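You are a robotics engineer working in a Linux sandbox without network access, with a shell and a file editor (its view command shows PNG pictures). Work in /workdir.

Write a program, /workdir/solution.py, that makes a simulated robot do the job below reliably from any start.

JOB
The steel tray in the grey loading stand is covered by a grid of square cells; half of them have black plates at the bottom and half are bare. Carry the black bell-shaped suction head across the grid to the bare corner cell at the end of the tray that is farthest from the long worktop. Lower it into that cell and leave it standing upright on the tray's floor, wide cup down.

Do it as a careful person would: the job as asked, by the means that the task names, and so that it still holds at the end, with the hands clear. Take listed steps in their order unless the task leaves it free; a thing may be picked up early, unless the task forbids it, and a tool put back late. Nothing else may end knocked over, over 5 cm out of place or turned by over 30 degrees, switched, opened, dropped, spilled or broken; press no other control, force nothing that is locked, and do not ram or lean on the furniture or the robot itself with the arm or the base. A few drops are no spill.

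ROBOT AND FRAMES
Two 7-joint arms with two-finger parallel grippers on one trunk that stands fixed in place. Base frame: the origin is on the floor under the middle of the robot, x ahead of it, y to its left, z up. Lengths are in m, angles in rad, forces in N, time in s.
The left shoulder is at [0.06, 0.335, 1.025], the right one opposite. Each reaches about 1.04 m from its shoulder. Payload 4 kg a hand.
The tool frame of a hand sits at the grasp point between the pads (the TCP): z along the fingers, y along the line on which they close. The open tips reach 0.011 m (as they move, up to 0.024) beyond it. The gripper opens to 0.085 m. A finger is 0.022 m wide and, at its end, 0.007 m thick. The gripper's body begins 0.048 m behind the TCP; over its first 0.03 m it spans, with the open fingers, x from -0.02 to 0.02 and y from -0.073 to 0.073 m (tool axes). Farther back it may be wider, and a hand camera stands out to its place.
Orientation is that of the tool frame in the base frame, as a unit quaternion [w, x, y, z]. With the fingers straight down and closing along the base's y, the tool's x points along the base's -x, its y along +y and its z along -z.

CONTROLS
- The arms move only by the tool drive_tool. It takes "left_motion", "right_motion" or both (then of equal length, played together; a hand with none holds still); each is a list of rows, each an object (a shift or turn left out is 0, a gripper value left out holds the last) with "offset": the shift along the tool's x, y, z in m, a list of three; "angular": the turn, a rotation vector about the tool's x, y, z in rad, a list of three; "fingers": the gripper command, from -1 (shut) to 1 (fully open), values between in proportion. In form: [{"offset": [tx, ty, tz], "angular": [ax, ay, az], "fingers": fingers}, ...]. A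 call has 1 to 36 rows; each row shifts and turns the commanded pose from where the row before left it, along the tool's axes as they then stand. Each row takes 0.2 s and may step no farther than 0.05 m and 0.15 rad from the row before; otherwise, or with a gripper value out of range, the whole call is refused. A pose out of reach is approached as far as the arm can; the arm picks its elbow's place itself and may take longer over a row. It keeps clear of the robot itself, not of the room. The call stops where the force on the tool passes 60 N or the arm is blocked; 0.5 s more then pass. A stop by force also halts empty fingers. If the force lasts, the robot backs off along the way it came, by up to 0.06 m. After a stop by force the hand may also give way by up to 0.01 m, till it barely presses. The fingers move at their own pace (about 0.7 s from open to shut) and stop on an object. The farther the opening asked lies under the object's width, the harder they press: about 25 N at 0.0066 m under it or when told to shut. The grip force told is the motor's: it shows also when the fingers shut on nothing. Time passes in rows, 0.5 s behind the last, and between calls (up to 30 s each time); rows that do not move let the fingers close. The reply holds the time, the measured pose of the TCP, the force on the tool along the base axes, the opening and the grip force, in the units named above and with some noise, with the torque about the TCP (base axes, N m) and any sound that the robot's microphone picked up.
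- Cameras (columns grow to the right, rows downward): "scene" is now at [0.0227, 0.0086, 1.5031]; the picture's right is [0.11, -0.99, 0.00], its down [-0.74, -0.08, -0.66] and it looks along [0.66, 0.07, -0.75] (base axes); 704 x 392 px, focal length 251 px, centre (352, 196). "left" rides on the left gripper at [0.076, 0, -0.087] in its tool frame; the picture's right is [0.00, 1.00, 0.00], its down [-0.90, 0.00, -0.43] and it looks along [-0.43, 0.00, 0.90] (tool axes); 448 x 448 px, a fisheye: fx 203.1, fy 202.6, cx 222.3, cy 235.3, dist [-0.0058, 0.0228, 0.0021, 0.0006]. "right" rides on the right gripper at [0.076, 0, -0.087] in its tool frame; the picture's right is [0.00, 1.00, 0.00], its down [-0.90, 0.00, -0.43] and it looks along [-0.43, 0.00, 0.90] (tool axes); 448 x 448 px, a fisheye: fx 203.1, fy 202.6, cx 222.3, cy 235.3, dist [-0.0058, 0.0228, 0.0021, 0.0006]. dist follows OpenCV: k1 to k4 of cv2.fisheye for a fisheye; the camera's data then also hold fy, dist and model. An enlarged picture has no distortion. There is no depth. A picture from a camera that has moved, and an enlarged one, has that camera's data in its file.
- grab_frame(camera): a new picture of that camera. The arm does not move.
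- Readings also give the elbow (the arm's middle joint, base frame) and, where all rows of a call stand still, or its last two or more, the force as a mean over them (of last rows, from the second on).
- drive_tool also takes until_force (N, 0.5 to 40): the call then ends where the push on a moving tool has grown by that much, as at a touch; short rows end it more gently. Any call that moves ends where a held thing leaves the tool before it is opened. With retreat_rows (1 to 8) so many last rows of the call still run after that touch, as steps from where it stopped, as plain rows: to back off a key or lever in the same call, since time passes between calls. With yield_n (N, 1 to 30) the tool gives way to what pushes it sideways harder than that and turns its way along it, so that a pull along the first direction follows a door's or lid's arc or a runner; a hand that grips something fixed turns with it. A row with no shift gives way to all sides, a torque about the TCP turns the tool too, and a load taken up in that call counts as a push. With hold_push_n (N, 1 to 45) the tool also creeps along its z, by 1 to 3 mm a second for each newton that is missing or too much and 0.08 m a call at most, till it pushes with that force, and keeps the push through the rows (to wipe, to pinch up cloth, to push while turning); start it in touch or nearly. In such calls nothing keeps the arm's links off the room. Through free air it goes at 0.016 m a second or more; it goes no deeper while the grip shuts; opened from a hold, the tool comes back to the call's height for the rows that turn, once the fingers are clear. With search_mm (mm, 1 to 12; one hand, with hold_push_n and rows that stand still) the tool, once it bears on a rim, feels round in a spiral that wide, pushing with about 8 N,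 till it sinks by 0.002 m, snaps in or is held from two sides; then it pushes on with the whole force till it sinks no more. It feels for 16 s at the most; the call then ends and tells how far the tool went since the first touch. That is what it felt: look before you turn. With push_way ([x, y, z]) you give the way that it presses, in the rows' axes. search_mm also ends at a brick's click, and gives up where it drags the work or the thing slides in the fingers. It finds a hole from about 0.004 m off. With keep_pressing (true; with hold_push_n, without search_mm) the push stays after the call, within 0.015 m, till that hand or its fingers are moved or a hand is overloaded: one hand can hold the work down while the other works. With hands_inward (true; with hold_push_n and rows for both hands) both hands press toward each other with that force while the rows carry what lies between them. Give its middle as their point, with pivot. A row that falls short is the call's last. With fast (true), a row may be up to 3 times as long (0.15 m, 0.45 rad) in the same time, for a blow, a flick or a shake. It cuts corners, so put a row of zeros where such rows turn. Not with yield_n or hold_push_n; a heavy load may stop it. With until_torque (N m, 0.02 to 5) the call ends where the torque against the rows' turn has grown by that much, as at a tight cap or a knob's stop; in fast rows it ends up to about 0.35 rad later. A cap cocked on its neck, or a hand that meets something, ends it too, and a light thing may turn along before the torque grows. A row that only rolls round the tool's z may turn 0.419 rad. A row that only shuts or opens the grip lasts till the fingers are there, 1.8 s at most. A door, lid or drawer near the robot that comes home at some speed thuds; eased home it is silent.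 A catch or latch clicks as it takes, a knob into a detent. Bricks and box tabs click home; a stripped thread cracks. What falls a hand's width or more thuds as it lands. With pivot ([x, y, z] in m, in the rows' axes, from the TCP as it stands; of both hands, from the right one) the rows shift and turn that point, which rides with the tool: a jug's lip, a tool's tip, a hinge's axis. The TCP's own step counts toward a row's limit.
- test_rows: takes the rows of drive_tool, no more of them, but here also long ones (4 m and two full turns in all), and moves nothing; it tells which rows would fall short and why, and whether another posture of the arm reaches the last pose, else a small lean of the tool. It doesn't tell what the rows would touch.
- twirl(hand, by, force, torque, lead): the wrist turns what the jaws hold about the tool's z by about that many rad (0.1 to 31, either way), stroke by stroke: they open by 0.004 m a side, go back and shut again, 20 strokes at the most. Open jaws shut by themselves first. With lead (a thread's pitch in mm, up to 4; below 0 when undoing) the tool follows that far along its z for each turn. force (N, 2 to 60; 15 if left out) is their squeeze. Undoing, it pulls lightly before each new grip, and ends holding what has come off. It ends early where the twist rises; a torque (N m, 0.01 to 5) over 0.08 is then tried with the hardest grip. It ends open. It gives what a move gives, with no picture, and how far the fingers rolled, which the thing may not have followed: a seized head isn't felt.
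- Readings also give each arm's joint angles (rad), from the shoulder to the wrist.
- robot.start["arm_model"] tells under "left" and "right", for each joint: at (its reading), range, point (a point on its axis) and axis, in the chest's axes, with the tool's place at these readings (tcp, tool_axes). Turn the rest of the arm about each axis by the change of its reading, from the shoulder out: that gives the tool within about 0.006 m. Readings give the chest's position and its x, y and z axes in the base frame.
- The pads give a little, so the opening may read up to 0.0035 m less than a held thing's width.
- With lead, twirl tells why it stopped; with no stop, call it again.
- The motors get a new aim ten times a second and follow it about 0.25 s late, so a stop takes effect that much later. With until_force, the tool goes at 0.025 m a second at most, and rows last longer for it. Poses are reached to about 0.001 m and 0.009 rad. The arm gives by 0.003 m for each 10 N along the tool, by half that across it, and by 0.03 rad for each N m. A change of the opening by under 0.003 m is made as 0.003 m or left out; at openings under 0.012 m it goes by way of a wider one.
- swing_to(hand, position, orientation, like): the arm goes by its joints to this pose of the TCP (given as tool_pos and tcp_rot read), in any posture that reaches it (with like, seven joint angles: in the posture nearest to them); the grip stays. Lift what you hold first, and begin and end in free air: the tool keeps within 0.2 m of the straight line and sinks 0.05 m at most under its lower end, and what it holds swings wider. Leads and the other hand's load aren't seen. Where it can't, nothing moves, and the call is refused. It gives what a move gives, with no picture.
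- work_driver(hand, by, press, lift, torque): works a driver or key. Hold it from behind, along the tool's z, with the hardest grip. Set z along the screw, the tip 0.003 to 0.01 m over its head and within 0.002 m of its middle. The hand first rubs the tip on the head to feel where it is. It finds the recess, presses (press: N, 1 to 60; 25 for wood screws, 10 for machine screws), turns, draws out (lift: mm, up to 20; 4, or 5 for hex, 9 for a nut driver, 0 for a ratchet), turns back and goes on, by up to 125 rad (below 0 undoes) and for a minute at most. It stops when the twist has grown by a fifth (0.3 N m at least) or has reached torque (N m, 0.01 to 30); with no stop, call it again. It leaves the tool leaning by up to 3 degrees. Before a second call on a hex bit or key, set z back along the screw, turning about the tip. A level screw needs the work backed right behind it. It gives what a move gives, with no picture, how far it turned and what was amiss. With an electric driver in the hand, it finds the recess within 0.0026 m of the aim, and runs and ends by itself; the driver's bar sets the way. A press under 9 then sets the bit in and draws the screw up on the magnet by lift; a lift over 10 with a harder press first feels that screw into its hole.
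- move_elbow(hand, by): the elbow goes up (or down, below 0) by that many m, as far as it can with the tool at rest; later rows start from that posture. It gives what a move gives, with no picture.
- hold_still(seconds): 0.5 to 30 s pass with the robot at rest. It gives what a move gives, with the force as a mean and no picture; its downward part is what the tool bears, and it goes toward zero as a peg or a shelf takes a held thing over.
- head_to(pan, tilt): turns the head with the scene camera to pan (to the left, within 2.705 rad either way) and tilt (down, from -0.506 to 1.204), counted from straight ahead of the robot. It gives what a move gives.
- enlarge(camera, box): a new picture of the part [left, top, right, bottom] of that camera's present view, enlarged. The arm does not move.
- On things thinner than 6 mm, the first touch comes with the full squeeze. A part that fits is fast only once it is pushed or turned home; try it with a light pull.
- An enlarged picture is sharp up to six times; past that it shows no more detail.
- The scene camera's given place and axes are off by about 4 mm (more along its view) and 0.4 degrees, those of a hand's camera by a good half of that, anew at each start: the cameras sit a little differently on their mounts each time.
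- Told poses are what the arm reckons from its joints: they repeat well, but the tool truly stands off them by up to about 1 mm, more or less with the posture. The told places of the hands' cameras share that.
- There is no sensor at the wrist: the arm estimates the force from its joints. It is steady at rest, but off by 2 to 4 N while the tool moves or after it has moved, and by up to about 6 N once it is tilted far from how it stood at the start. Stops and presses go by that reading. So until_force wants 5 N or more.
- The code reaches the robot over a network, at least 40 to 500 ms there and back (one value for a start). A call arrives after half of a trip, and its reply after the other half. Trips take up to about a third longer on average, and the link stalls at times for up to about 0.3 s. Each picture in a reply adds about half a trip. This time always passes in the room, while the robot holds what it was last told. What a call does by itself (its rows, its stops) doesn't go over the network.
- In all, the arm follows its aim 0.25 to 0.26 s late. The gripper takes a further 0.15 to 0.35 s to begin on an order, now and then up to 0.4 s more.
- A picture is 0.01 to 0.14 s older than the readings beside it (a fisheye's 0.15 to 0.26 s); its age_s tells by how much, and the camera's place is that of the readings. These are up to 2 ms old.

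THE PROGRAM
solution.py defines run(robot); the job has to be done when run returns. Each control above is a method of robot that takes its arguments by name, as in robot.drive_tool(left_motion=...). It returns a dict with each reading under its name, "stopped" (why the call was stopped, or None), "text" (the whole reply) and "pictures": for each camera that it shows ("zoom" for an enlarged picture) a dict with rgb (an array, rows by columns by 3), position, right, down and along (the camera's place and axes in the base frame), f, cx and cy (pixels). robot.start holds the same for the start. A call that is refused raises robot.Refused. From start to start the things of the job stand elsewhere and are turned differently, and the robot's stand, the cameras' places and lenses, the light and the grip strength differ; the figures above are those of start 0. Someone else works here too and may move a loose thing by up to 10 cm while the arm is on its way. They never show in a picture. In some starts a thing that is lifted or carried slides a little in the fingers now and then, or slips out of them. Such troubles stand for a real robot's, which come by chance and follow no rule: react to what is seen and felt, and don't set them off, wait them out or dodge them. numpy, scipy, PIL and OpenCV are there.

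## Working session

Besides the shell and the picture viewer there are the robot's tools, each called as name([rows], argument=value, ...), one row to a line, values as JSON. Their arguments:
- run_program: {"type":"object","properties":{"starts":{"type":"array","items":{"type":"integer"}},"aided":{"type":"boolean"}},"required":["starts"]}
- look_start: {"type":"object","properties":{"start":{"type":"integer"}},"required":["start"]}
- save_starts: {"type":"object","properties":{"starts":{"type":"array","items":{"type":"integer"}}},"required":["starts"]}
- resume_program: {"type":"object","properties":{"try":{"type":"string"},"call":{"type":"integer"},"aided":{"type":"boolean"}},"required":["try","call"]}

Start 0 reads:
time_s: 0.0
left_tool_pos: [0.4249, 0.1762, 1.1365]
left_tcp_rot: [0.0, 0.0, 1.0, 0.0]
left_contact_force: [0.0, 0.0, 0.0]
left_ft_torque: [0.0, 0.0, 0.0]
left_gripper_width: 0.0852
left_grasp_force: 0.1
left_joint angles: [-0.019, 0.237, -0.555, 1.335, 0.124, 1.604, 2.621]
left_elbow: [0.1549, 0.338, 1.435]
right_tool_pos: [0.4454, -0.1144, 1.1225]
right_tcp_rot: [0.003, -0.002, 1.0, 0.0]
right_contact_force: [0.0, 0.0, 0.0]
right_ft_torque: [0.0, 0.0, 0.0]
right_gripper_width: 0.0852
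right_grasp_force: 0.1
right_joint angles: [0.225, 0.337, -0.433, 1.236, 0.141, 1.593, 2.513]
right_elbow: [0.1941, -0.305, 1.4228]
chest position: [0.0, 0.0, 1.0249]
chest axes: [[1.0, 0.0, 0.0], [0.0, 1.0, 0.0], [0.0, 0.0, 1.0]]
head pan, tilt: [0.108, 0.846]
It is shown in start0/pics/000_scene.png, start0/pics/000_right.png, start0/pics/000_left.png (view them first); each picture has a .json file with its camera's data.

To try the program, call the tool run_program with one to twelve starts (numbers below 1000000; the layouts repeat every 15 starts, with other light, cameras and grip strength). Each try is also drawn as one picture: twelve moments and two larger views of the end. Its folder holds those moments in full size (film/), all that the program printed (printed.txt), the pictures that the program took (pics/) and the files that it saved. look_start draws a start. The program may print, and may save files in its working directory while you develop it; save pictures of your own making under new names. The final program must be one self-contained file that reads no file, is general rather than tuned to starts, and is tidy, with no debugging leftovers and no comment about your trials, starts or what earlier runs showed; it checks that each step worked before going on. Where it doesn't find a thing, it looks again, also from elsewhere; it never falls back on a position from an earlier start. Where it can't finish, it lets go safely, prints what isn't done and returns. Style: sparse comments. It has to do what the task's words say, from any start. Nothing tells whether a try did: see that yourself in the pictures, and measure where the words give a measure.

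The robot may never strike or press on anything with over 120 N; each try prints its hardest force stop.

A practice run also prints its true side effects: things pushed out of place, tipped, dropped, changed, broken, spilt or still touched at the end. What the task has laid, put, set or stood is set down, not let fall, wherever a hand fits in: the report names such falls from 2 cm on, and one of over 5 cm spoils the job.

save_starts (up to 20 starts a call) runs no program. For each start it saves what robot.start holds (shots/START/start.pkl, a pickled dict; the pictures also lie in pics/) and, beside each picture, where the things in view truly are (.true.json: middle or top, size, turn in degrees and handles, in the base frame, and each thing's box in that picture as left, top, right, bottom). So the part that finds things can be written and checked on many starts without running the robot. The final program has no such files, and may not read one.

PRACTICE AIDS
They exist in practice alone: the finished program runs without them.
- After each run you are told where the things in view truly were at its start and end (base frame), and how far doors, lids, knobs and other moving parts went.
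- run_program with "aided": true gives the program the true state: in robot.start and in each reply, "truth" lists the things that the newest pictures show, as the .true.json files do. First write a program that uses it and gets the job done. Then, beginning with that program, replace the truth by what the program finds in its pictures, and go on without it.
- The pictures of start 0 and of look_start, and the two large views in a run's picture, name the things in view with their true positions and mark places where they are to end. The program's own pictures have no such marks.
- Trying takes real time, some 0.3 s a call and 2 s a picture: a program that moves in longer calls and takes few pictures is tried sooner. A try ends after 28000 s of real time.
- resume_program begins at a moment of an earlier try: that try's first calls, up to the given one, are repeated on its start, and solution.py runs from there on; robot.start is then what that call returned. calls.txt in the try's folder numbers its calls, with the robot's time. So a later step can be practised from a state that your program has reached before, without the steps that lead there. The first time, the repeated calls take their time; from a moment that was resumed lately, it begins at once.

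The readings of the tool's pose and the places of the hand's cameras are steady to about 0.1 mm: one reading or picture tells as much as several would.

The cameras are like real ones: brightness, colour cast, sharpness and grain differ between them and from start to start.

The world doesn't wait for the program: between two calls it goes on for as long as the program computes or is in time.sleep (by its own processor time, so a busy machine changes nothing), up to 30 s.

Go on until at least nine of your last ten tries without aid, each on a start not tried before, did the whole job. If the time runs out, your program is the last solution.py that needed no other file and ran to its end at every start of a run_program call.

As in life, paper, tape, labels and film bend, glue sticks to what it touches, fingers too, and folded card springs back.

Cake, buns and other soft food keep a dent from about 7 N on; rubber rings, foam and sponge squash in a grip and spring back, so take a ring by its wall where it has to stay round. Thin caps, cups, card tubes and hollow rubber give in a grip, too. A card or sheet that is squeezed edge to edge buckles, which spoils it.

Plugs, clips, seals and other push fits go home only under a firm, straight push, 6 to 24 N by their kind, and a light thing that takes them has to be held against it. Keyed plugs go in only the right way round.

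```bash
cd /workdir; ls -laR . | head -50; cat start0/pics/*.json
```

```text
.:
total 16
drwxr-xr-x  4 agent agent 4096 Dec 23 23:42 .
drwxr-xr-x 22 root  root  4096 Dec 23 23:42 ..
drwxr-xr-x  2 agent agent 4096 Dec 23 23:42 pics
drwxr-xr-x  3 agent agent 4096 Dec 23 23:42 start0

./pics:
total 8
drwxr-xr-x 2 agent agent 4096 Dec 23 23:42 .
drwxr-xr-x 4 agent agent 4096 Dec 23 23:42 ..

./start0:
total 12
drwxr-xr-x 3 agent agent 4096 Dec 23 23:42 .
drwxr-xr-x 4 agent agent 4096 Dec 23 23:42 ..
drwxr-xr-x 2 agent agent 4096 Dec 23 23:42 pics

./start0/pics:
total 956
drwxr-xr-x 2 agent agent   4096 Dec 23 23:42 .
drwxr-xr-x 3 agent agent   4096 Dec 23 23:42 ..
-rw-r--r-- 1 agent agent    272 Jan  1  1970 000_left.json
-rw-r--r-- 1 agent agent 284936 Jan  1  1970 000_left.png
-rw-r--r-- 1 agent agent    271 Jan  1  1970 000_right.json
-rw-r--r-- 1 agent agent 264865 Jan  1  1970 000_right.png
-rw-r--r-- 1 agent agent    196 Jan  1  1970 000_scene.json
-rw-r--r-- 1 agent agent 401740 Jan  1  1970 000_scene.png
{"position": [0.3485, 0.1759, 1.223], "right": [0.0011, 1.0, -0.0002], "down": [0.9022, -0.0008, 0.4313], "along": [0.4313, -0.0006, -0.9022], "f": 203.1, "cx": 222.3, "cy": 235.3, "fy": 202.6, "dist": [-0.0058, 0.0228, 0.0021, 0.0006], "model": "fisheye", "age_s": 0.223}{"position": [0.3692, -0.1147, 1.2095], "right": [-0.002, 1.0, -0.0005], "down": [0.9004, 0.002, 0.4349], "along": [0.4349, 0.0004, -0.9004], "f": 203.1, "cx": 222.3, "cy": 235.3, "fy": 202.6, "dist": [-0.0058, 0.0228, 0.0021, 0.0006], "model": "fisheye", "age_s": 0.158}{"position": [0.0227, 0.0086, 1.5031], "right": [0.1082, -0.9941, 0.0], "down": [-0.7443, -0.081, -0.6629], "along": [0.659, 0.0717, -0.7487], "f": 250.7, "cx": 352.0, "cy": 196.0, "age_s": 0.038}
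```

View /workdir/start0/pics/000_scene.png

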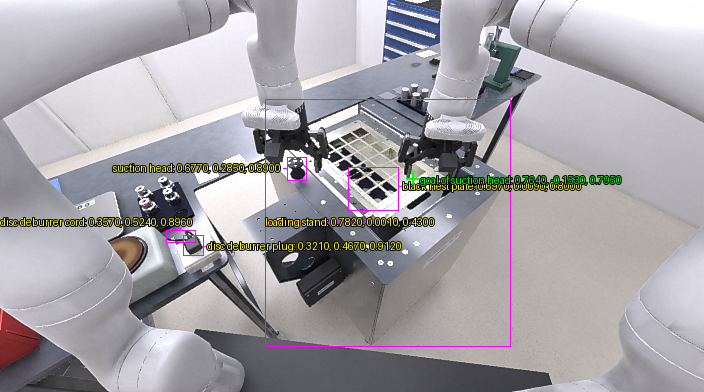

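View /workdir/start0/pics/000_right.png

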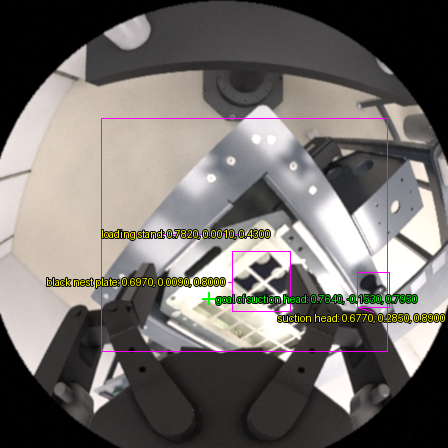

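View /workdir/start0/pics/000_left.png

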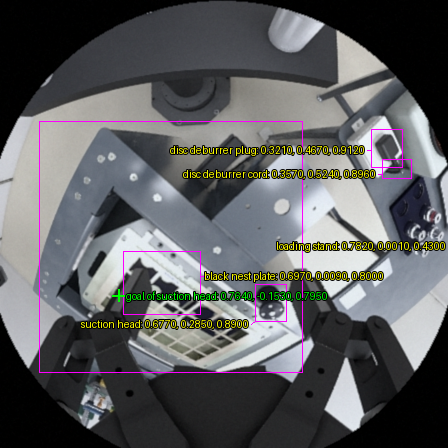

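save_starts(starts=[0,1,2,3,4,5,6,7,8,9,10,11,12,13,14])

```text
shots/0: start.pkl, pics/000_scene.true.json, pics/000_right.true.json, pics/000_left.true.json
shots/1: start.pkl, pics/000_scene.true.json, pics/000_right.true.json, pics/000_left.true.json
shots/2: start.pkl, pics/000_scene.true.json, pics/000_right.true.json, pics/000_left.true.json
shots/3: start.pkl, pics/000_scene.true.json, pics/000_right.true.json, pics/000_left.true.json
shots/4: start.pkl, pics/000_scene.true.json, pics/000_right.true.json, pics/000_left.true.json
shots/5: start.pkl, pics/000_scene.true.json, pics/000_right.true.json, pics/000_left.true.json
shots/6: start.pkl, pics/000_scene.true.json, pics/000_right.true.json, pics/000_left.true.json
shots/7: start.pkl, pics/000_scene.true.json, pics/000_right.true.json, pics/000_left.true.json
shots/8: start.pkl, pics/000_scene.true.json, pics/000_right.true.json, pics/000_left.true.json
shots/9: start.pkl, pics/000_scene.true.json, pics/000_right.true.json, pics/000_left.true.json
shots/10: start.pkl, pics/000_scene.true.json, pics/000_right.true.json, pics/000_left.true.json
shots/11: start.pkl, pics/000_scene.true.json, pics/000_right.true.json, pics/000_left.true.json
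shots/12: start.pkl, pics/000_scene.true.json, pics/000_right.true.json, pics/000_left.true.json
shots/13: start.pkl, pics/000_scene.true.json, pics/000_right.true.json, pics/000_left.true.json
shots/14: start.pkl, pics/000_scene.true.json, pics/000_right.true.json, pics/000_left.true.json
```

```bash
cd /workdir; ls -R shots | head -40; cat shots/0/pics/*scene.true.json; nproc; free -g; python3 -c "import cv2,scipy,numpy;print(cv2.__version__,scipy.__version__,numpy.__version__)"; pip list 2>/dev/null
```

```text
shots:
0
1
10
11
12
13
14
2
3
4
5
6
7
8
9

shots/0:
pics
start.pkl

shots/0/pics:
000_left.json
000_left.png
000_left.true.json
000_right.json
000_right.png
000_right.true.json
000_scene.json
000_scene.png
000_scene.true.json

shots/1:
pics
start.pkl

shots/1/pics:
000_left.json
000_left.png
000_left.true.json
{"time_s": 0.0, "things": [{"name": "suction head", "centre": [0.677, 0.285, 0.89], "size": [0.057, 0.057, 0.06], "yaw": 73.0, "tilt": 0, "foot_top_z": [0.86, 0.92], "box": [287, 157, 306, 180]}, {"name": "first outer open grid cell", "top": [0.764, -0.153, 0.795], "size": [0.057, 0.057], "yaw": 135.0}, {"name": "loading stand", "centre": [0.782, 0.001, 0.43], "size": [0.63, 0.763, 0.86], "yaw": 135.0, "tilt": 0, "foot_top_z": [0.0, 0.86], "box": [265, 99, 510, 346]}, {"name": "disc deburrer plug", "centre": [0.321, 0.467, 0.912], "size": [0.036, 0.04, 0.043], "yaw": 135.0, "tilt": 0, "foot_top_z": [0.89, 0.933], "box": [183, 235, 203, 255]}, {"name": "black nest plate", "centre": [0.697, 0.009, 0.8], "size": [0.127, 0.185, 0.01], "yaw": 135.0, "tilt": 0, "foot_top_z": [0.795, 0.805], "box": [348, 167, 398, 210]}, {"name": "disc deburrer cord", "centre": [0.357, 0.524, 0.896], "corners": [[0.342, 0.488, 0.923], [0.365, 0.505, 0.897], [0.349, 0.578, 0.89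], [0.349, 0.578, 0.89]], "top_z": 0.93, "box": [166, 230, 195, 242]}]}2
               total        used        free      shared  buff/cache   available
Mem:               3           0           3           0           0           3
Swap:              0           0           0
4.12.0 1.16.1 2.3.5
```

```bash
cd /workdir; cat > t.py <<'E'
import json,pickle,numpy as np
from PIL import Image
for s in range(15):
    d=pickle.load(open(f'shots/{s}/start.pkl','rb'))
    T={}
    for c in ('scene','left','right'):
        for t in json.load(open(f'shots/{s}/pics/000_{c}.true.json'))['things']: T[t['name']]=t
    print(s,d['head pan, tilt'],d['left_tool_pos'],d['right_tool_pos'],d['chest position'])
    for k,t in T.items():
        if 'cord' in k: continue
        print('   ',k,t.get('centre',t.get('top')),t.get('size'),t.get('yaw'))
print({k:(v if k not in('pictures',) else {c:{a:b for a,b in p.items() if a!='rgb'} for c,p in v.items()}) for k,v in d.items()})
ims=[Image.open(f'shots/{s}/pics/000_scene.png') for s in range(15)]
for n,r in enumerate((range(0,8),range(8,15))):
    M=Image.new('RGB',(704*2,392*4))
    for i,s in enumerate(r): M.paste(ims[s],(704*(i%2),392*(i//2)))
    M.save(f'pics/m{n}.png')
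E
python3 t.py
```

```text
0 [0.108, 0.846] [0.4249, 0.1762, 1.1365] [0.4454, -0.1144, 1.1225] [0.0, 0.0, 1.0249]
    suction head [0.677, 0.285, 0.89] [0.057, 0.057, 0.06] 73.0
    first outer open grid cell [0.764, -0.153, 0.795] [0.057, 0.057] 135.0
    loading stand [0.782, 0.001, 0.43] [0.63, 0.763, 0.86] 135.0
    disc deburrer plug [0.321, 0.467, 0.912] [0.036, 0.04, 0.043] 135.0
    black nest plate [0.697, 0.009, 0.8] [0.127, 0.185, 0.01] 135.0
1 [-0.066, 0.916] [0.3967, 0.2324, 1.1159] [0.3457, -0.1483, 1.1741] [0.0, 0.0001, 1.0249]
    suction head [0.742, 0.293, 0.89] [0.057, 0.057, 0.06] -102.0
    first outer open grid cell [0.764, -0.224, 0.795] [0.057, 0.057] 135.0
    loading stand [0.782, -0.07, 0.43] [0.63, 0.763, 0.86] 135.0
    disc deburrer plug [0.321, 0.396, 0.912] [0.036, 0.04, 0.043] 135.0
    abrasive disc [0.245, 0.528, 0.961] None None
    machined bush [0.49, 0.571, 0.902] [0.035, 0.035, 0.058] 135.0
    finished part carrier [0.467, 0.594, 0.876] [0.127, 0.185, 0.013] 135.0
    red-ringed short bush [0.444, 0.617, 0.902] [0.035, 0.035, 0.057] 135.0
2 [-0.178, 1.079] [0.3497, 0.138, 1.1951] [0.4261, -0.1723, 1.1336] [-0.0, -0.0002, 1.0247]
    suction head [0.513, 0.197, 0.89] [0.057, 0.057, 0.06] 61.0
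    first outer open grid cell [0.693, -0.153, 0.795] [0.057, 0.057] 135.0
    loading stand [0.711, 0.001, 0.43] [0.63, 0.763, 0.86] 135.0
    vent button [0.513, 0.197, 0.922] None None
    black nest plate [0.626, 0.009, 0.8] [0.127, 0.185, 0.01] 135.0
    disc deburrer plug [0.25, 0.467, 0.912] [0.036, 0.04, 0.043] 135.0
3 [0.01, 0.984] [0.3395, 0.1632, 1.1796] [0.3484, -0.1427, 1.2056] [-0.0, 0.0001, 1.0249]
    suction head [0.518, 0.16, 0.89] [0.057, 0.057, 0.06] -33.0
    first outer open grid cell [0.693, -0.153, 0.795] [0.057, 0.057] 135.0
    loading stand [0.711, 0.001, 0.43] [0.63, 0.763, 0.86] 135.0
    disc deburrer plug [0.25, 0.467, 0.912] [0.036, 0.04, 0.043] 135.0
4 [-0.316, 0.948] [0.4144, 0.1995, 1.1099] [0.4179, -0.1915, 1.1193] [-0.0, -0.0001, 1.0248]
    suction head [0.542, 0.149, 0.89] [0.057, 0.057, 0.06] -89.0
    first outer open grid cell [0.764, -0.153, 0.795] [0.057, 0.057] 135.0
    loading stand [0.782, 0.001, 0.43] [0.63, 0.763, 0.86] 135.0
    vent button [0.542, 0.149, 0.922] None None
    disc deburrer plug [0.321, 0.467, 0.912] [0.036, 0.04, 0.043] 135.0
5 [0.195, 0.949] [0.454, 0.2992, 1.1042] [0.3617, -0.1036, 1.1766] [-0.0001, 0.0001, 1.0247]
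    suction head [0.742, 0.366, 0.89] [0.057, 0.057, 0.06] -16.0
    first outer open grid cell [0.764, -0.153, 0.795] [0.057, 0.057] 135.0
    loading stand [0.782, 0.001, 0.43] [0.63, 0.763, 0.86] 135.0
    disc deburrer plug [0.321, 0.467, 0.912] [0.036, 0.04, 0.043] 135.0
    abrasive disc [0.245, 0.599, 0.961] None None
    machined bush [0.537, 0.689, 0.902] [0.035, 0.035, 0.058] 135.0
    square cover plate [0.622, 0.617, 0.871] [0.07, 0.07, 0.003] 131.0
    finished part carrier [0.467, 0.665, 0.876] [0.127, 0.185, 0.013] 135.0
    red-ringed short bush [0.444, 0.688, 0.902] [0.035, 0.035, 0.057] 135.0
6 [-0.098, 0.925] [0.4253, 0.1751, 1.1224] [0.4338, -0.1517, 1.1071] [0.0001, -0.0002, 1.0248]
    suction head [0.671, 0.291, 0.89] [0.057, 0.057, 0.06] 14.0
    first outer open grid cell [0.728, -0.188, 0.795] [0.057, 0.057] 135.0
    loading stand [0.746, -0.034, 0.43] [0.63, 0.763, 0.86] 135.0
    vent button [0.671, 0.291, 0.922] None None
    disc deburrer plug [0.286, 0.431, 0.912] [0.036, 0.04, 0.043] 135.0
    black nest plate [0.662, -0.026, 0.8] [0.127, 0.185, 0.01] 135.0
7 [-0.091, 0.939] [0.3942, 0.2371, 1.1753] [0.4193, -0.1888, 1.1085] [-0.0001, 0.0, 1.0248]
    suction head [0.694, 0.261, 0.89] [0.057, 0.057, 0.06] -38.0
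    first outer open grid cell [0.728, -0.188, 0.795] [0.057, 0.057] 135.0
    loading stand [0.746, -0.034, 0.43] [0.63, 0.763, 0.86] 135.0
    disc deburrer plug [0.286, 0.431, 0.912] [0.036, 0.04, 0.043] 135.0
    black nest plate [0.662, -0.026, 0.8] [0.127, 0.185, 0.01] 135.0
    abrasive disc [0.21, 0.564, 0.961] None None
8 [0.049, 0.901] [0.4452, 0.1148, 1.0761] [0.3759, -0.2644, 1.1895] [-0.0, 0.0001, 1.0248]
    suction head [0.424, 0.047, 0.89] [0.057, 0.057, 0.06] -138.0
    first outer open grid cell [0.728, -0.188, 0.795] [0.057, 0.057] 135.0
    loading stand [0.746, -0.034, 0.43] [0.63, 0.763, 0.86] 135.0
    vent button [0.424, 0.047, 0.922] None None
    black nest plate [0.662, -0.026, 0.8] [0.127, 0.185, 0.01] 135.0
    disc deburrer plug [0.286, 0.431, 0.912] [0.036, 0.04, 0.043] 135.0
    steel cell grid [0.777, -0.003, 0.817] [0.29, 0.448, 0.045] 135.0
    sliding carrier plate [0.796, 0.01, 0.826] None None
    steel parts tray [0.778, -0.001, 0.812] [0.334, 0.521, 0.04] 135.0
9 [0.04, 1.108] [0.3753, 0.2657, 1.1298] [0.4386, -0.1392, 1.0759] [0.0, 0.0, 1.0245]
    suction head [0.619, 0.282, 0.89] [0.057, 0.057, 0.06] -78.0
    first outer open grid cell [0.728, -0.118, 0.795] [0.057, 0.057] 135.0
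    loading stand [0.746, 0.036, 0.43] [0.63, 0.763, 0.86] 135.0
    vent button [0.619, 0.282, 0.922] None None
    disc deburrer plug [0.286, 0.502, 0.912] [0.036, 0.04, 0.043] 135.0
    black nest plate [0.662, 0.045, 0.8] [0.127, 0.185, 0.01] 135.0
    abrasive disc [0.21, 0.634, 0.961] None None
10 [-0.019, 0.803] [0.2965, 0.5866, 1.1141] [0.4231, -0.1799, 1.1344] [-0.0, 0.0001, 1.0248]
    suction head [0.703, 0.284, 0.89] [0.057, 0.057, 0.06] -96.0
    first outer open grid cell [0.728, -0.188, 0.795] [0.057, 0.057] 135.0
    loading stand [0.746, -0.034, 0.43] [0.63, 0.763, 0.86] 135.0
    abrasive disc [0.21, 0.564, 0.961] None None
    disc deburrer plug [0.286, 0.431, 0.912] [0.036, 0.04, 0.043] 135.0
    red-ringed short bush [0.408, 0.652, 0.902] [0.035, 0.035, 0.057] 135.0
    machined bush [0.502, 0.654, 0.902] [0.035, 0.035, 0.058] 135.0
    finished part carrier [0.431, 0.629, 0.876] [0.127, 0.185, 0.013] 135.0
    parts scale [0.339, 0.82, 0.879] [0.17, 0.22, 0.018] 135.0
    reject bin [0.057, 0.778, 0.915] [0.12, 0.19, 0.09] 135.0
    parts scale tare button [0.361, 0.92, 0.889] None None
    lid [0.219, 0.955, 0.933] [0.091, 0.091, 0.034] 135.0
    sample tin [0.219, 0.955, 0.9] [0.086, 0.086, 0.06] 135.0
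11 [-0.26, 1.028] [0.42, 0.1887, 1.104] [0.3259, -0.1873, 1.1923] [-0.0001, 0.0001, 1.0248]
    suction head [0.653, 0.157, 0.89] [0.057, 0.057, 0.06] -160.0
    first outer open grid cell [0.764, -0.224, 0.795] [0.057, 0.057] 135.0
    loading stand [0.782, -0.07, 0.43] [0.63, 0.763, 0.86] 135.0
    disc deburrer plug [0.321, 0.396, 0.912] [0.036, 0.04, 0.043] 135.0
    abrasive disc [0.245, 0.528, 0.961] None None
    machined bush [0.49, 0.571, 0.902] [0.035, 0.035, 0.058] 135.0
12 [0.094, 0.864] [0.3526, 0.1308, 1.1776] [0.4243, -0.1764, 1.1087] [0.0001, -0.0001, 1.0246]
    suction head [0.646, 0.251, 0.89] [0.057, 0.057, 0.06] -55.0
    first outer open grid cell [0.728, -0.188, 0.795] [0.057, 0.057] 135.0
    loading stand [0.746, -0.034, 0.43] [0.63, 0.763, 0.86] 135.0
    disc deburrer plug [0.286, 0.431, 0.912] [0.036, 0.04, 0.043] 135.0
    vent button [0.646, 0.251, 0.922] None None
    black nest plate [0.662, -0.026, 0.8] [0.127, 0.185, 0.01] 135.0
13 [-0.288, 0.904] [0.3267, 0.187, 1.189] [0.43, -0.1633, 1.1335] [-0.0, 0.0002, 1.0247]
    suction head [0.585, 0.202, 0.89] [0.057, 0.057, 0.06] 70.0
    first outer open grid cell [0.764, -0.153, 0.795] [0.057, 0.057] 135.0
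    loading stand [0.782, 0.001, 0.43] [0.63, 0.763, 0.86] 135.0
    vent button [0.585, 0.202, 0.922] None None
    disc deburrer plug [0.321, 0.467, 0.912] [0.036, 0.04, 0.043] 135.0
14 [-0.113, 1.115] [0.346, 0.1472, 1.1875] [0.3275, -0.1848, 1.2036] [0.0001, 0.0002, 1.0246]
    suction head [0.466, 0.117, 0.89] [0.057, 0.057, 0.06] -32.0
    first outer open grid cell [0.693, -0.153, 0.795] [0.057, 0.057] 135.0
    loading stand [0.711, 0.001, 0.43] [0.63, 0.763, 0.86] 135.0
    disc deburrer plug [0.25, 0.467, 0.912] [0.036, 0.04, 0.043] 135.0
{'stopped': None, 'text': 'time_s: 0.0\nleft_tool_pos: [0.346, 0.1472, 1.1875]\nleft_tcp_rot: [0.0, 0.0, 1.0, 0.0]\nleft_contact_force: [0.0, 0.0, 0.0]\nleft_ft_torque: [0.0, 0.0, 0.0]\nleft_gripper_width: 0.0851\nleft_grasp_force: 0.0\nleft_joint angles: [0.527, 0.072, -0.04, 1.332, 0.003, 1.738, 2.574]\nleft_elbow: [0.088, 0.32, 1.4449]\nright_tool_pos: [0.3275, -0.1848, 1.2036]\nright_tcp_rot: [0.0, 0.0, 1.0, 0.0]\nright_contact_force: [0.0, 0.0, 0.0]\nright_ft_torque: [0.0, 0.0, 0.0]\nright_gripper_width: 0.0851\nright_grasp_force: 0.0\nright_joint angles: [0.606, -0.009, 0.112, 1.363, 0.002, 1.787, 2.648]\nright_elbow: [0.0611, -0.336, 1.446]\nchest position: [0.0001, 0.0002, 1.0246]\nchest axes: [[1.0, 0.0, 0.0], [0.0, 1.0, 0.0], [0.0, 0.0, 1.0]]\nhead pan, tilt: [-0.113, 1.115]', 'time_s': 0.0, 'left_tool_pos': [0.346, 0.1472, 1.1875], 'left_tcp_rot': [0.0, 0.0, 1.0, 0.0], 'left_contact_force': [0.0, 0.0, 0.0], 'left_ft_torque': [0.0, 0.0, 0.0], 'left_gripper_width': 0.0851, 'left_grasp_force': 0.0, 'left_joint angles': [0.527, 0.072, -0.04, 1.332, 0.003, 1.738, 2.574], 'left_elbow': [0.088, 0.32, 1.4449], 'right_tool_pos': [0.3275, -0.1848, 1.2036], 'right_tcp_rot': [0.0, 0.0, 1.0, 0.0], 'right_contact_force': [0.0, 0.0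, 0.0], 'right_ft_torque': [0.0, 0.0, 0.0], 'right_gripper_width': 0.0851, 'right_grasp_force': 0.0, 'right_joint angles': [0.606, -0.009, 0.112, 1.363, 0.002, 1.787, 2.648], 'right_elbow': [0.0611, -0.336, 1.446], 'chest position': [0.0001, 0.0002, 1.0246], 'chest axes': [[1.0, 0.0, 0.0], [0.0, 1.0, 0.0], [0.0, 0.0, 1.0]], 'head pan, tilt': [-0.113, 1.115], 'pictures': {'scene': {'position': array([ 0.0062, -0.0072,  1.4839]), 'right': array([-0.1138, -0.9935,  0.    ]), 'down': array([-0.8918,  0.1021, -0.4407]), 'along': array([ 0.4378, -0.0501, -0.8977]), 'f': 236.7, 'cx': 352.0, 'cy': 196.0, 'age_s': 0.037}, 'right': {'position': array([ 0.2522, -0.1842,  1.2911]), 'right': array([1.6e-03, 1.0e+00, 7.0e-04]), 'down': array([ 0.9029, -0.0017,  0.4298]), 'along': array([ 0.4298, -0.    , -0.9029]), 'f': 203.1, 'cx': 222.3, 'cy': 235.3, 'fy': 202.6, 'dist': array([-0.0058,  0.0228,  0.0021,  0.0006]), 'model': 'fisheye', 'age_s': 0.181}, 'left': {'position': array([0.2704, 0.1479, 1.2741]), 'right': array([1.9e-03, 1.0e+00, 6.0e-04]), 'down': array([ 0.9026, -0.002 ,  0.4304]), 'along': array([ 4.304e-01, -3.000e-04, -9.026e-01]), 'f': 203.1, 'cx': 222.3, 'cy': 235.3, 'fy': 202.6, 'dist': array([-0.0058,  0.0228,  0.0021,  0.0006]), 'model': 'fisheye', 'age_s': 0.202}}, 'arm_model': {'left': {'at': [0.52761, 0.07121, -0.04067, 1.33151, 0.00279, 1.73887, 2.57401], 'range': [[-3.05433, 3.05433], [-2.19911, 2.19911], [-3.05433, 3.05433], [0.03491, 2.53073], [-3.05433, 3.05433], [-2.04204, 2.04204], [-3.05433, 3.05433]], 'point': [[0.06, 0.33, -0.1284], [0.0627, 0.3346, 0.0], [0.0788, 0.3326, 0.2098], [0.0883, 0.3197, 0.4197], [0.2582, 0.2038, 0.4546], [0.3461, 0.1475, 0.4723], [0.346, 0.1473, 0.3049]], 'axis': [[0.0, 0.0, -1.0], [0.5035, 0.864, 0.0], [0.0615, -0.0358, 0.9975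], [0.5382, 0.8428, -0.0029], [0.8312, -0.5302, 0.1673], [0.5378, 0.8431, -0.0002], [-0.0001, -0.0002, -1.0]], 'slides': [False, False, False, False, False, False, False], 'tcp': [0.346, 0.1473, 0.1628], 'tool_axes': [[-1.0, 0.0002, 0.0001], [0.0002, 1.0, -0.0002], [-0.0001, -0.0002, -1.0]]}, 'right': {'at': [0.60511, -0.00873, 0.111, 1.36275, 0.00087, 1.78774, 2.64766], 'range': [[-3.05433, 3.05433], [-2.19911, 2.19911], [-3.05433, 3.05433], [0.03491, 2.53073], [-3.05433, 3.05433], [-2.04204, 2.04204], [-3.05433, 3.05433]], 'point': [[0.06, -0.33, -0.1284], [0.0631, -0.3344, 0.0], [0.0652, -0.3407, 0.2104], [0.0607, -0.3361, 0.4208], [0.2369, -0.234, 0.4656], [0.3279, -0.1848, 0.4883], [0.3277, -0.1847, 0.3209]], 'axis': [[0.0, 0.0, 1.0], [-0.5689, 0.8224, 0.0], [0.0071, 0.0049, -1.0], [-0.4743, 0.8804, 0.001], [-0.8599, -0.463, -0.215], [-0.4741, 0.8805, 0.0001], [0.0003, 0.0001, 1.0]], 'slides': [False, False, False, False, False, False, False], 'tcp': [0.3277, -0.1847, 0.1788], 'tool_axes': [[-1.0, 0.0001, 0.0003], [0.0001, 1.0, -0.0001], [-0.0003, -0.0001, -1.0]]}}}
```

View /workdir/pics/m0.png

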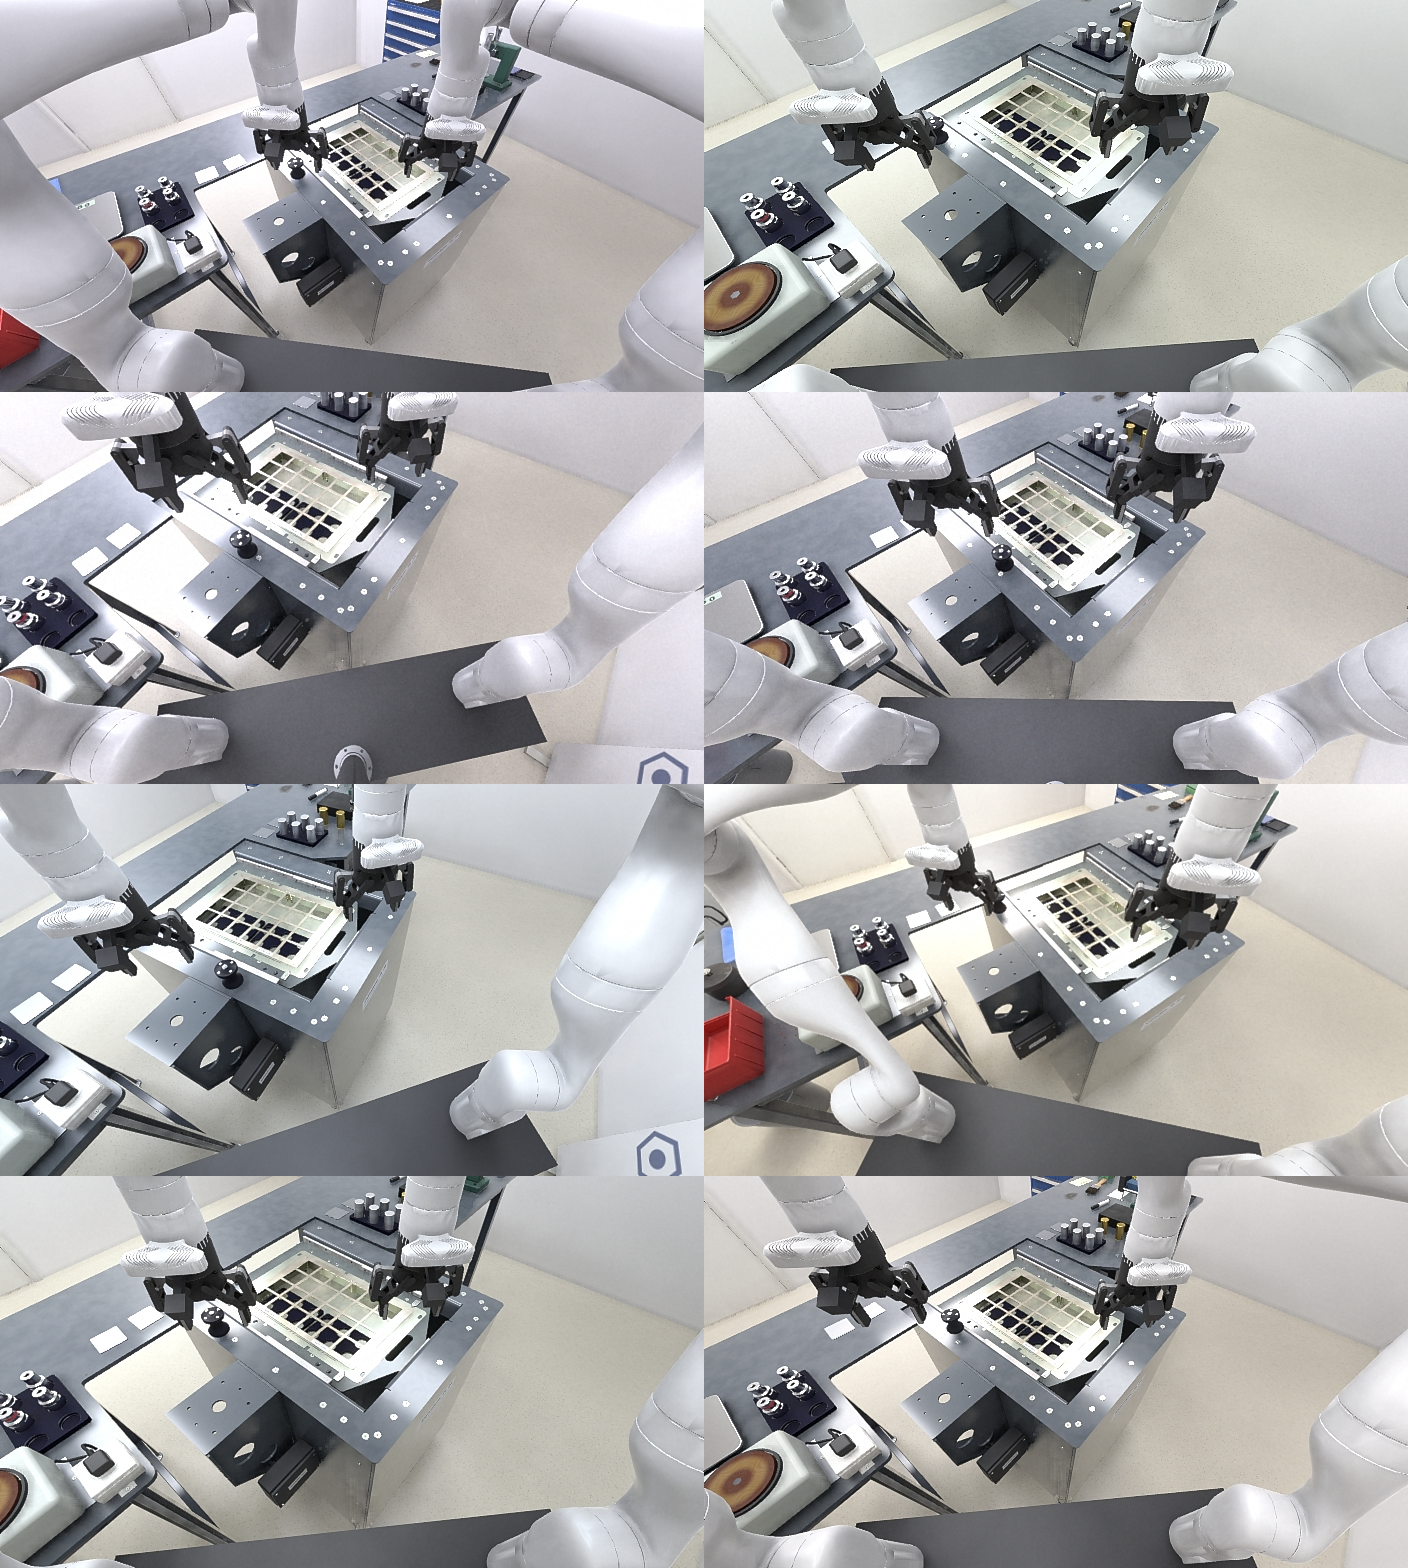

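View /workdir/pics/m1.png

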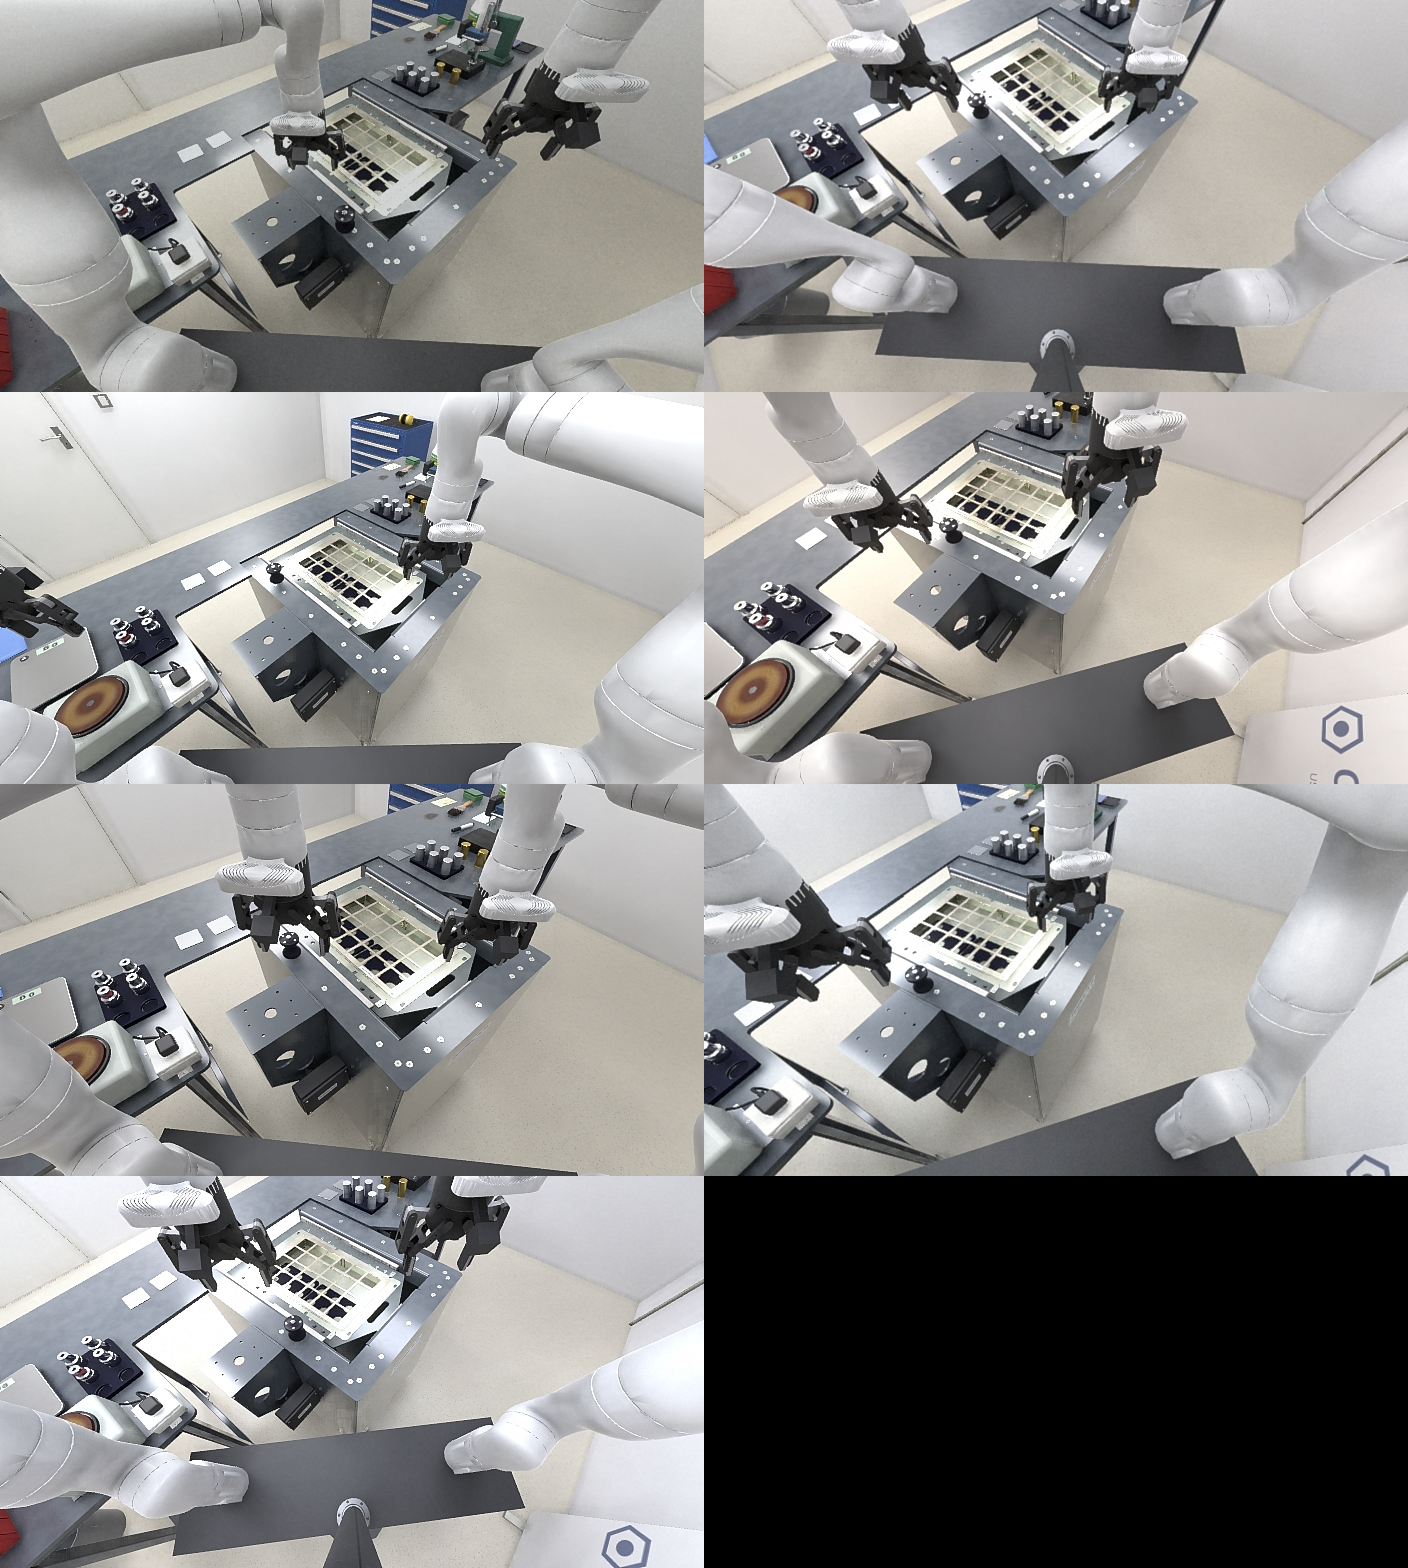

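```bash
cd /workdir; cat > lib.py <<'E'
import numpy as np, pickle, cv2
from scipy.spatial.transform import Rotation as Rot
def rot_of(q): return Rot.from_quat([q[1],q[2],q[3],q[0]])
def down(yaw,pitch=0): return Rot.from_euler('z',yaw)*Rot.from_euler('y',np.pi)*Rot.from_euler('y',pitch)
class R:
    def __init__(s,robot): s.r=robot; s.last=robot.start; s.n=0
    def pose(s,h): return np.array(s.last[h+'_tool_pos']),rot_of(s.last[h+'_tcp_rot'])
    def rows(s,h,p,R,step=0.04,fingers=None):
        p0,R0=s.pose(h); p=np.array(p,float)
        rv=(R0.inv()*R).as_rotvec()
        n=int(max(1,np.ceil(np.linalg.norm(p-p0)/step),np.ceil(np.linalg.norm(rv)/0.14)))
        out=[]
        for i in range(n):
            Ri=R0*Rot.from_rotvec(rv*i/n)
            row=dict(offset=Ri.inv().apply((p-p0)/n).tolist(),angular=(rv/n).tolist())
            if fingers is not None: row['fingers']=fingers
            out.append(row)
        return out
    def move(s,h,p,R,step=0.04,fingers=None,**k):
        s.last=s.r.drive_tool(**{h+'_motion':s.rows(h,p,R,step,fingers)},**k)
        print('move',h,np.round(p,4),'->',s.last[h+'_tool_pos'],s.last['stopped'],s.last[h+'_contact_force'],s.last[h+'_gripper_width'],s.last[h+'_joint angles'],list(s.last.get('pictures',{})))
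        return s.last
    def save(s,name,rep):
        pickle.dump(rep,open(name+'.pkl','wb'))
def truth(rep):
    return {t['name']:t for t in rep['truth']}
E
cat lib.py > solution.py; cat >> solution.py <<'E'
def run(robot):
    r=R(robot); print(robot.start['truth'])
    T=truth(robot.start)
    H=np.array(T['suction head']['centre']); G=np.array(T['first outer open grid cell']['top'])
    r.move('right',[0.3,-0.5,1.15],down(0))
    r.move('left',[0.3,0.5,1.2],down(0))
    print(r.last['text'])
    rep=robot.head_to(pan=0.0,tilt=0.8); r.save('sc',rep); print(rep['text'], rep['pictures'].keys())
    p=rep['pictures']['scene']
    def px(p,X):
        d=X-p['position']; return p['cx']+p['f']*(d@p['right'])/(d@p['along']),p['cy']+p['f']*(d@p['down'])/(d@p['along'])
    u,v=px(p,H); rep=robot.enlarge(camera='scene',box=[int(u-30),int(v-30),int(u+30),int(v+30)]); r.save('sch',rep); print(rep['text'])
    u,v=px(p,G+[0.05,0.18,0]); rep=robot.enlarge(camera='scene',box=[int(u-90),int(v-70),int(u+90),int(v+70)]); r.save('scg',rep); print(rep['text'])
    r.move('left',[H[0]-0.1,H[1],0.98],down(0,0))
    r.save('h1',robot.grab_frame(camera='left'))
    rep=robot.enlarge(camera='left',box=[150,220,300,370]); r.save('h1z',rep); print(rep['text'])
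    r.move('left',[H[0],H[1],1.0],down(0,0))
    r.save('h2',robot.grab_frame(camera='left'))
    rep=robot.enlarge(camera='left',box=[150,150,300,300]); r.save('h2z',rep)
    r.move('left',[G[0]+0.05,G[1]+0.15,1.05],down(0,0))
    r.save('g1',robot.grab_frame(camera='left'))
    rep=robot.enlarge(camera='left',box=[74,50,374,350]); r.save('g1z',rep)
    r.move('left',[G[0],G[1],0.95],down(-np.pi/4,0))
    r.save('g2',robot.grab_frame(camera='left'))
    rep=robot.enlarge(camera='left',box=[124,120,324,320]); r.save('g2z',rep)
E
```

```text
(no output)
```

run_program(starts=[0], aided=true)

```text
start 0: the program crashed; ended at 13 s after 3 calls; force stops 0; side effects: none; picture: runs/002_start0/film.png
truly, at the start (base frame, m): suction head middle [0.677, 0.285, 0.89], turned 73.0 degrees; first outer open grid cell top [0.764, -0.153, 0.795], turned 135.0 degrees; loading stand middle [0.782, 0.001, 0.43], turned 135.0 degrees; disc deburrer plug middle [0.321, 0.467, 0.912], turned 135.0 degrees; black nest plate middle [0.697, 0.009, 0.8], turned 135.0 degrees; disc deburrer cord middle [0.357, 0.524, 0.896]
truly, at the end (base frame, m): suction head middle [0.677, 0.285, 0.89], turned 73.0 degrees; first outer open grid cell top [0.764, -0.153, 0.795], turned 135.0 degrees; loading stand middle [0.782, 0.001, 0.43], turned 135.0 degrees; abrasive disc middle [0.245, 0.599, 0.961], turned to 0.0 degrees (shut 0.0, open 360.0); disc deburrer plug middle [0.321, 0.467, 0.912], turned 135.0 degrees; disc deburrer cord middle [0.357, 0.524, 0.896]; red-ringed short bush middle [0.444, 0.688, 0.902], turned 135.0 degrees; machined bush middle [0.49, 0.642, 0.902], turned 135.0 degrees; finished part carrier middle [0.467, 0.665, 0.876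], turned 135.0 degrees; machined bush middle [0.491, 0.735, 0.902], turned 135.0 degrees; machined bush middle [0.537, 0.689, 0.902], turned 135.0 degrees
truly, parts that move: abrasive disc turns from 0 (shut) to 360 (open) degrees: 0 at the start, 0 to 0 on the way, 0 at the end
0.01], 'yaw': 135.0, 'tilt': 0, 'foot_top_z': [0.795, 0.805]}, {'name': 'disc deburrer cord', 'centre': [0.357, 0.524, 0.896], 'corners': [[0.342, 0.488, 0.923], [0.365, 0.505, 0.897], [0.349, 0.578, 0.89], [0.349, 0.578, 0.89]], 'top_z': 0.93}]
move right [ 0.3  -0.5   1.15] -> [0.3006, -0.4996, 1.1511] None [-0.8, 1.2, -1.9] 0.0852 [-1.737, 0.618, -2.021, 1.543, 0.572, 1.848, 2.951] []
move left [0.3 0.5 1.2] -> [0.2995, 0.4999, 1.1996] None [0.1, -0.4, -0.4] 0.0852 [-1.723, 0.553, -2.007, 1.377, 0.541, 1.962, 3.018] []
time_s: 11.2
left_tool_pos: [0.2995, 0.4999, 1.1996]
left_tcp_rot: [0.0, 0.0, 1.0, 0.0]
left_contact_force: [0.1, -0.4, -0.4]
left_ft_torque: [0.16, -0.08, -0.08]
left_gripper_width: 0.0852
left_grasp_force: 0.1
left_joint angles: [-1.723, 0.553, -2.007, 1.377, 0.541, 1.962, 3.018]
left_elbow: [0.013, 0.541, 1.386]
right_tool_pos: [0.3007, -0.4991, 1.1508]
right_tcp_rot: [0.0, -0.002, 1.0, 0.0]
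right_contact_force: [-0.7, -1.4, -0.2]
right_ft_torque: [0.06, 0.0, 0.1]
right_gripper_width: 0.0852
right_grasp_force: 0.0
right_joint angles: [-1.738, 0.618, -2.021, 1.546, 0.572, 1.847, 2.951]
right_elbow: [0.006, -0.5634, 1.3711]
left joints allow a turn about the tool's z of: [0.175, -6.283]
chest position: [0.0, 0.0, 1.0249]
chest axes: [[1.0, 0.0, 0.0], [0.0, 1.0, 0.0], [0.0, 0.0, 1.0]]
head pan, tilt: [0.108, 0.846]
time_s: 12.6
left_tool_pos: [0.2995, 0.4998, 1.1996]
left_tcp_rot: [0.0, 0.0, 1.0, 0.0]
left_contact_force: [0.2, -0.7, -0.4]
left_ft_torque: [0.2, -0.07, -0.08]
left_gripper_width: 0.0852
left_grasp_force: 0.0
left_joint angles: [-1.723, 0.553, -2.007, 1.377, 0.541, 1.962, 3.018]
left_elbow: [0.013, 0.541, 1.386]
right_tool_pos: [0.3007, -0.4991, 1.1507]
right_tcp_rot: [0.0, -0.002, 1.0, 0.0]
right_contact_force: [-0.7, -1.4, -0.2]
right_ft_torque: [0.06, 0.0, 0.09]
right_gripper_width: 0.0852
right_grasp_force: 0.0
right_joint angles: [-1.738, 0.618, -2.021, 1.546, 0.572, 1.847, 2.951]
right_elbow: [0.006, -0.5634, 1.3711]
chest position: [0.0, 0.0, 1.0249]
chest axes: [[1.0, 0.0, 0.0], [0.0, 1.0, 0.0], [0.0, 0.0, 1.0]]
head pan, tilt: [0.0, 0.798] dict_keys([])
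Traceback (most recent call last):
  File "solution.py", line 35, in run
    p=rep['pictures']['scene']
      ~~~~~~~~~~~~~~~^^^^^^^^^
KeyError: 'scene'
```

```bash
cd /workdir; sed -i "s/rep=robot.head_to(pan=0.0,tilt=0.8); r.save/robot.head_to(pan=0.0,tilt=0.8); rep=robot.grab_frame(camera='scene'); r.save/; s/; print(rep\['text'\], rep\['pictures'\].keys())//; s/; print(rep\['text'\])/; print(rep['text'][-300:])/; /print(r.last\['text'\])/d; s/down(-np.pi\/4,0)/down(np.pi\/4,0)/; s/; print(robot.start\['truth'\])//" solution.py
```

```text
(no output)
```

run_program(starts=[0], aided=true)

```text
start 0: the program ran to its end; ended at 24 s after 18 calls; force stops 0; side effects: none; picture: runs/003_start0/film.png
truly, at the start (base frame, m): suction head middle [0.677, 0.285, 0.89], turned 73.0 degrees; first outer open grid cell top [0.764, -0.153, 0.795], turned 135.0 degrees; loading stand middle [0.782, 0.001, 0.43], turned 135.0 degrees; disc deburrer plug middle [0.321, 0.467, 0.912], turned 135.0 degrees; black nest plate middle [0.697, 0.009, 0.8], turned 135.0 degrees; disc deburrer cord middle [0.357, 0.524, 0.896]
truly, at the end (base frame, m): suction head middle [0.677, 0.285, 0.89], turned 73.0 degrees; first outer open grid cell top [0.764, -0.153, 0.795], turned 135.0 degrees; loading stand middle [0.782, 0.001, 0.43], turned 135.0 degrees; vent button middle [0.677, 0.285, 0.922], slid to -0.0 (shut 0.0, open 0.003); black nest plate middle [0.837, 0.148, 0.8], turned 135.0 degrees; steel cell grid middle [0.813, 0.033, 0.817], turned 135.0 degrees; sliding carrier plate middle [0.832, 0.045, 0.826], slid to 0.0 (shut 0.0, open 0.24); steel parts tray middle [0.814, 0.034, 0.812], turned 135.0 degrees; black nest plate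 middle [0.697, 0.009, 0.8], turned 135.0 degrees; square cover plate middle [0.704, 0.537, 0.871], turned 136.0 degrees
truly, parts that move: abrasive disc turns from 0 (shut) to 360 (open) degrees: 0 at the start, 0 to 0 on the way, 0 at the end; vent button slides from 0 (shut) to 3 (open) mm: -0 at the start, -0 to -0 on the way, -0 at the end; sliding carrier plate slides from 0 (shut) to 240 (open) mm: 0 at the start, 0 to 0 on the way, 0 at the end
move right [ 0.3  -0.5   1.15] -> [0.2999, -0.4999, 1.1507] None [-0.9, 0.0, -0.6] 0.0852 [-1.744, 0.625, -2.028, 1.546, 0.572, 1.847, 2.95] []
move left [0.3 0.5 1.2] -> [0.2993, 0.5005, 1.2006] None [-0.1, -1.0, -1.4] 0.0852 [-1.723, 0.555, -2.009, 1.372, 0.541, 1.965, 3.018] []
6.53 times; it has an f, cx and cy of its own
2.80 times; it has an f, cx and cy of its own
move left [0.577 0.285 0.98 ] -> [0.5764, 0.2846, 0.9787] None [-0.7, -1.2, 0.1] 0.0852 [-0.468, 0.833, -1.185, 1.304, 0.759, 1.484, 2.496] []
2.40 times; it has an f, cx and cy of its own
move left [0.677 0.285 1.   ] -> [0.6768, 0.2853, 0.9998] None [-0.2, -1.1, -0.6] 0.0852 [-0.227, 0.986, -1.075, 0.745, 0.831, 1.714, 2.721] []
move left [ 0.814 -0.003  1.05 ] -> [0.7191, 0.1932, 1.0163] None [0.3, -0.8, -0.9] 0.0852 [0.195, 1.154, -0.937, 0.037, 0.923, 1.958, 2.913] []
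move left [ 0.764 -0.153  0.95 ] -> [0.7194, 0.1741, 1.012] None [0.2, -1.4, -0.4] 0.0852 [0.23, 1.164, -0.927, 0.023, 0.922, 1.948, 2.848] []
```

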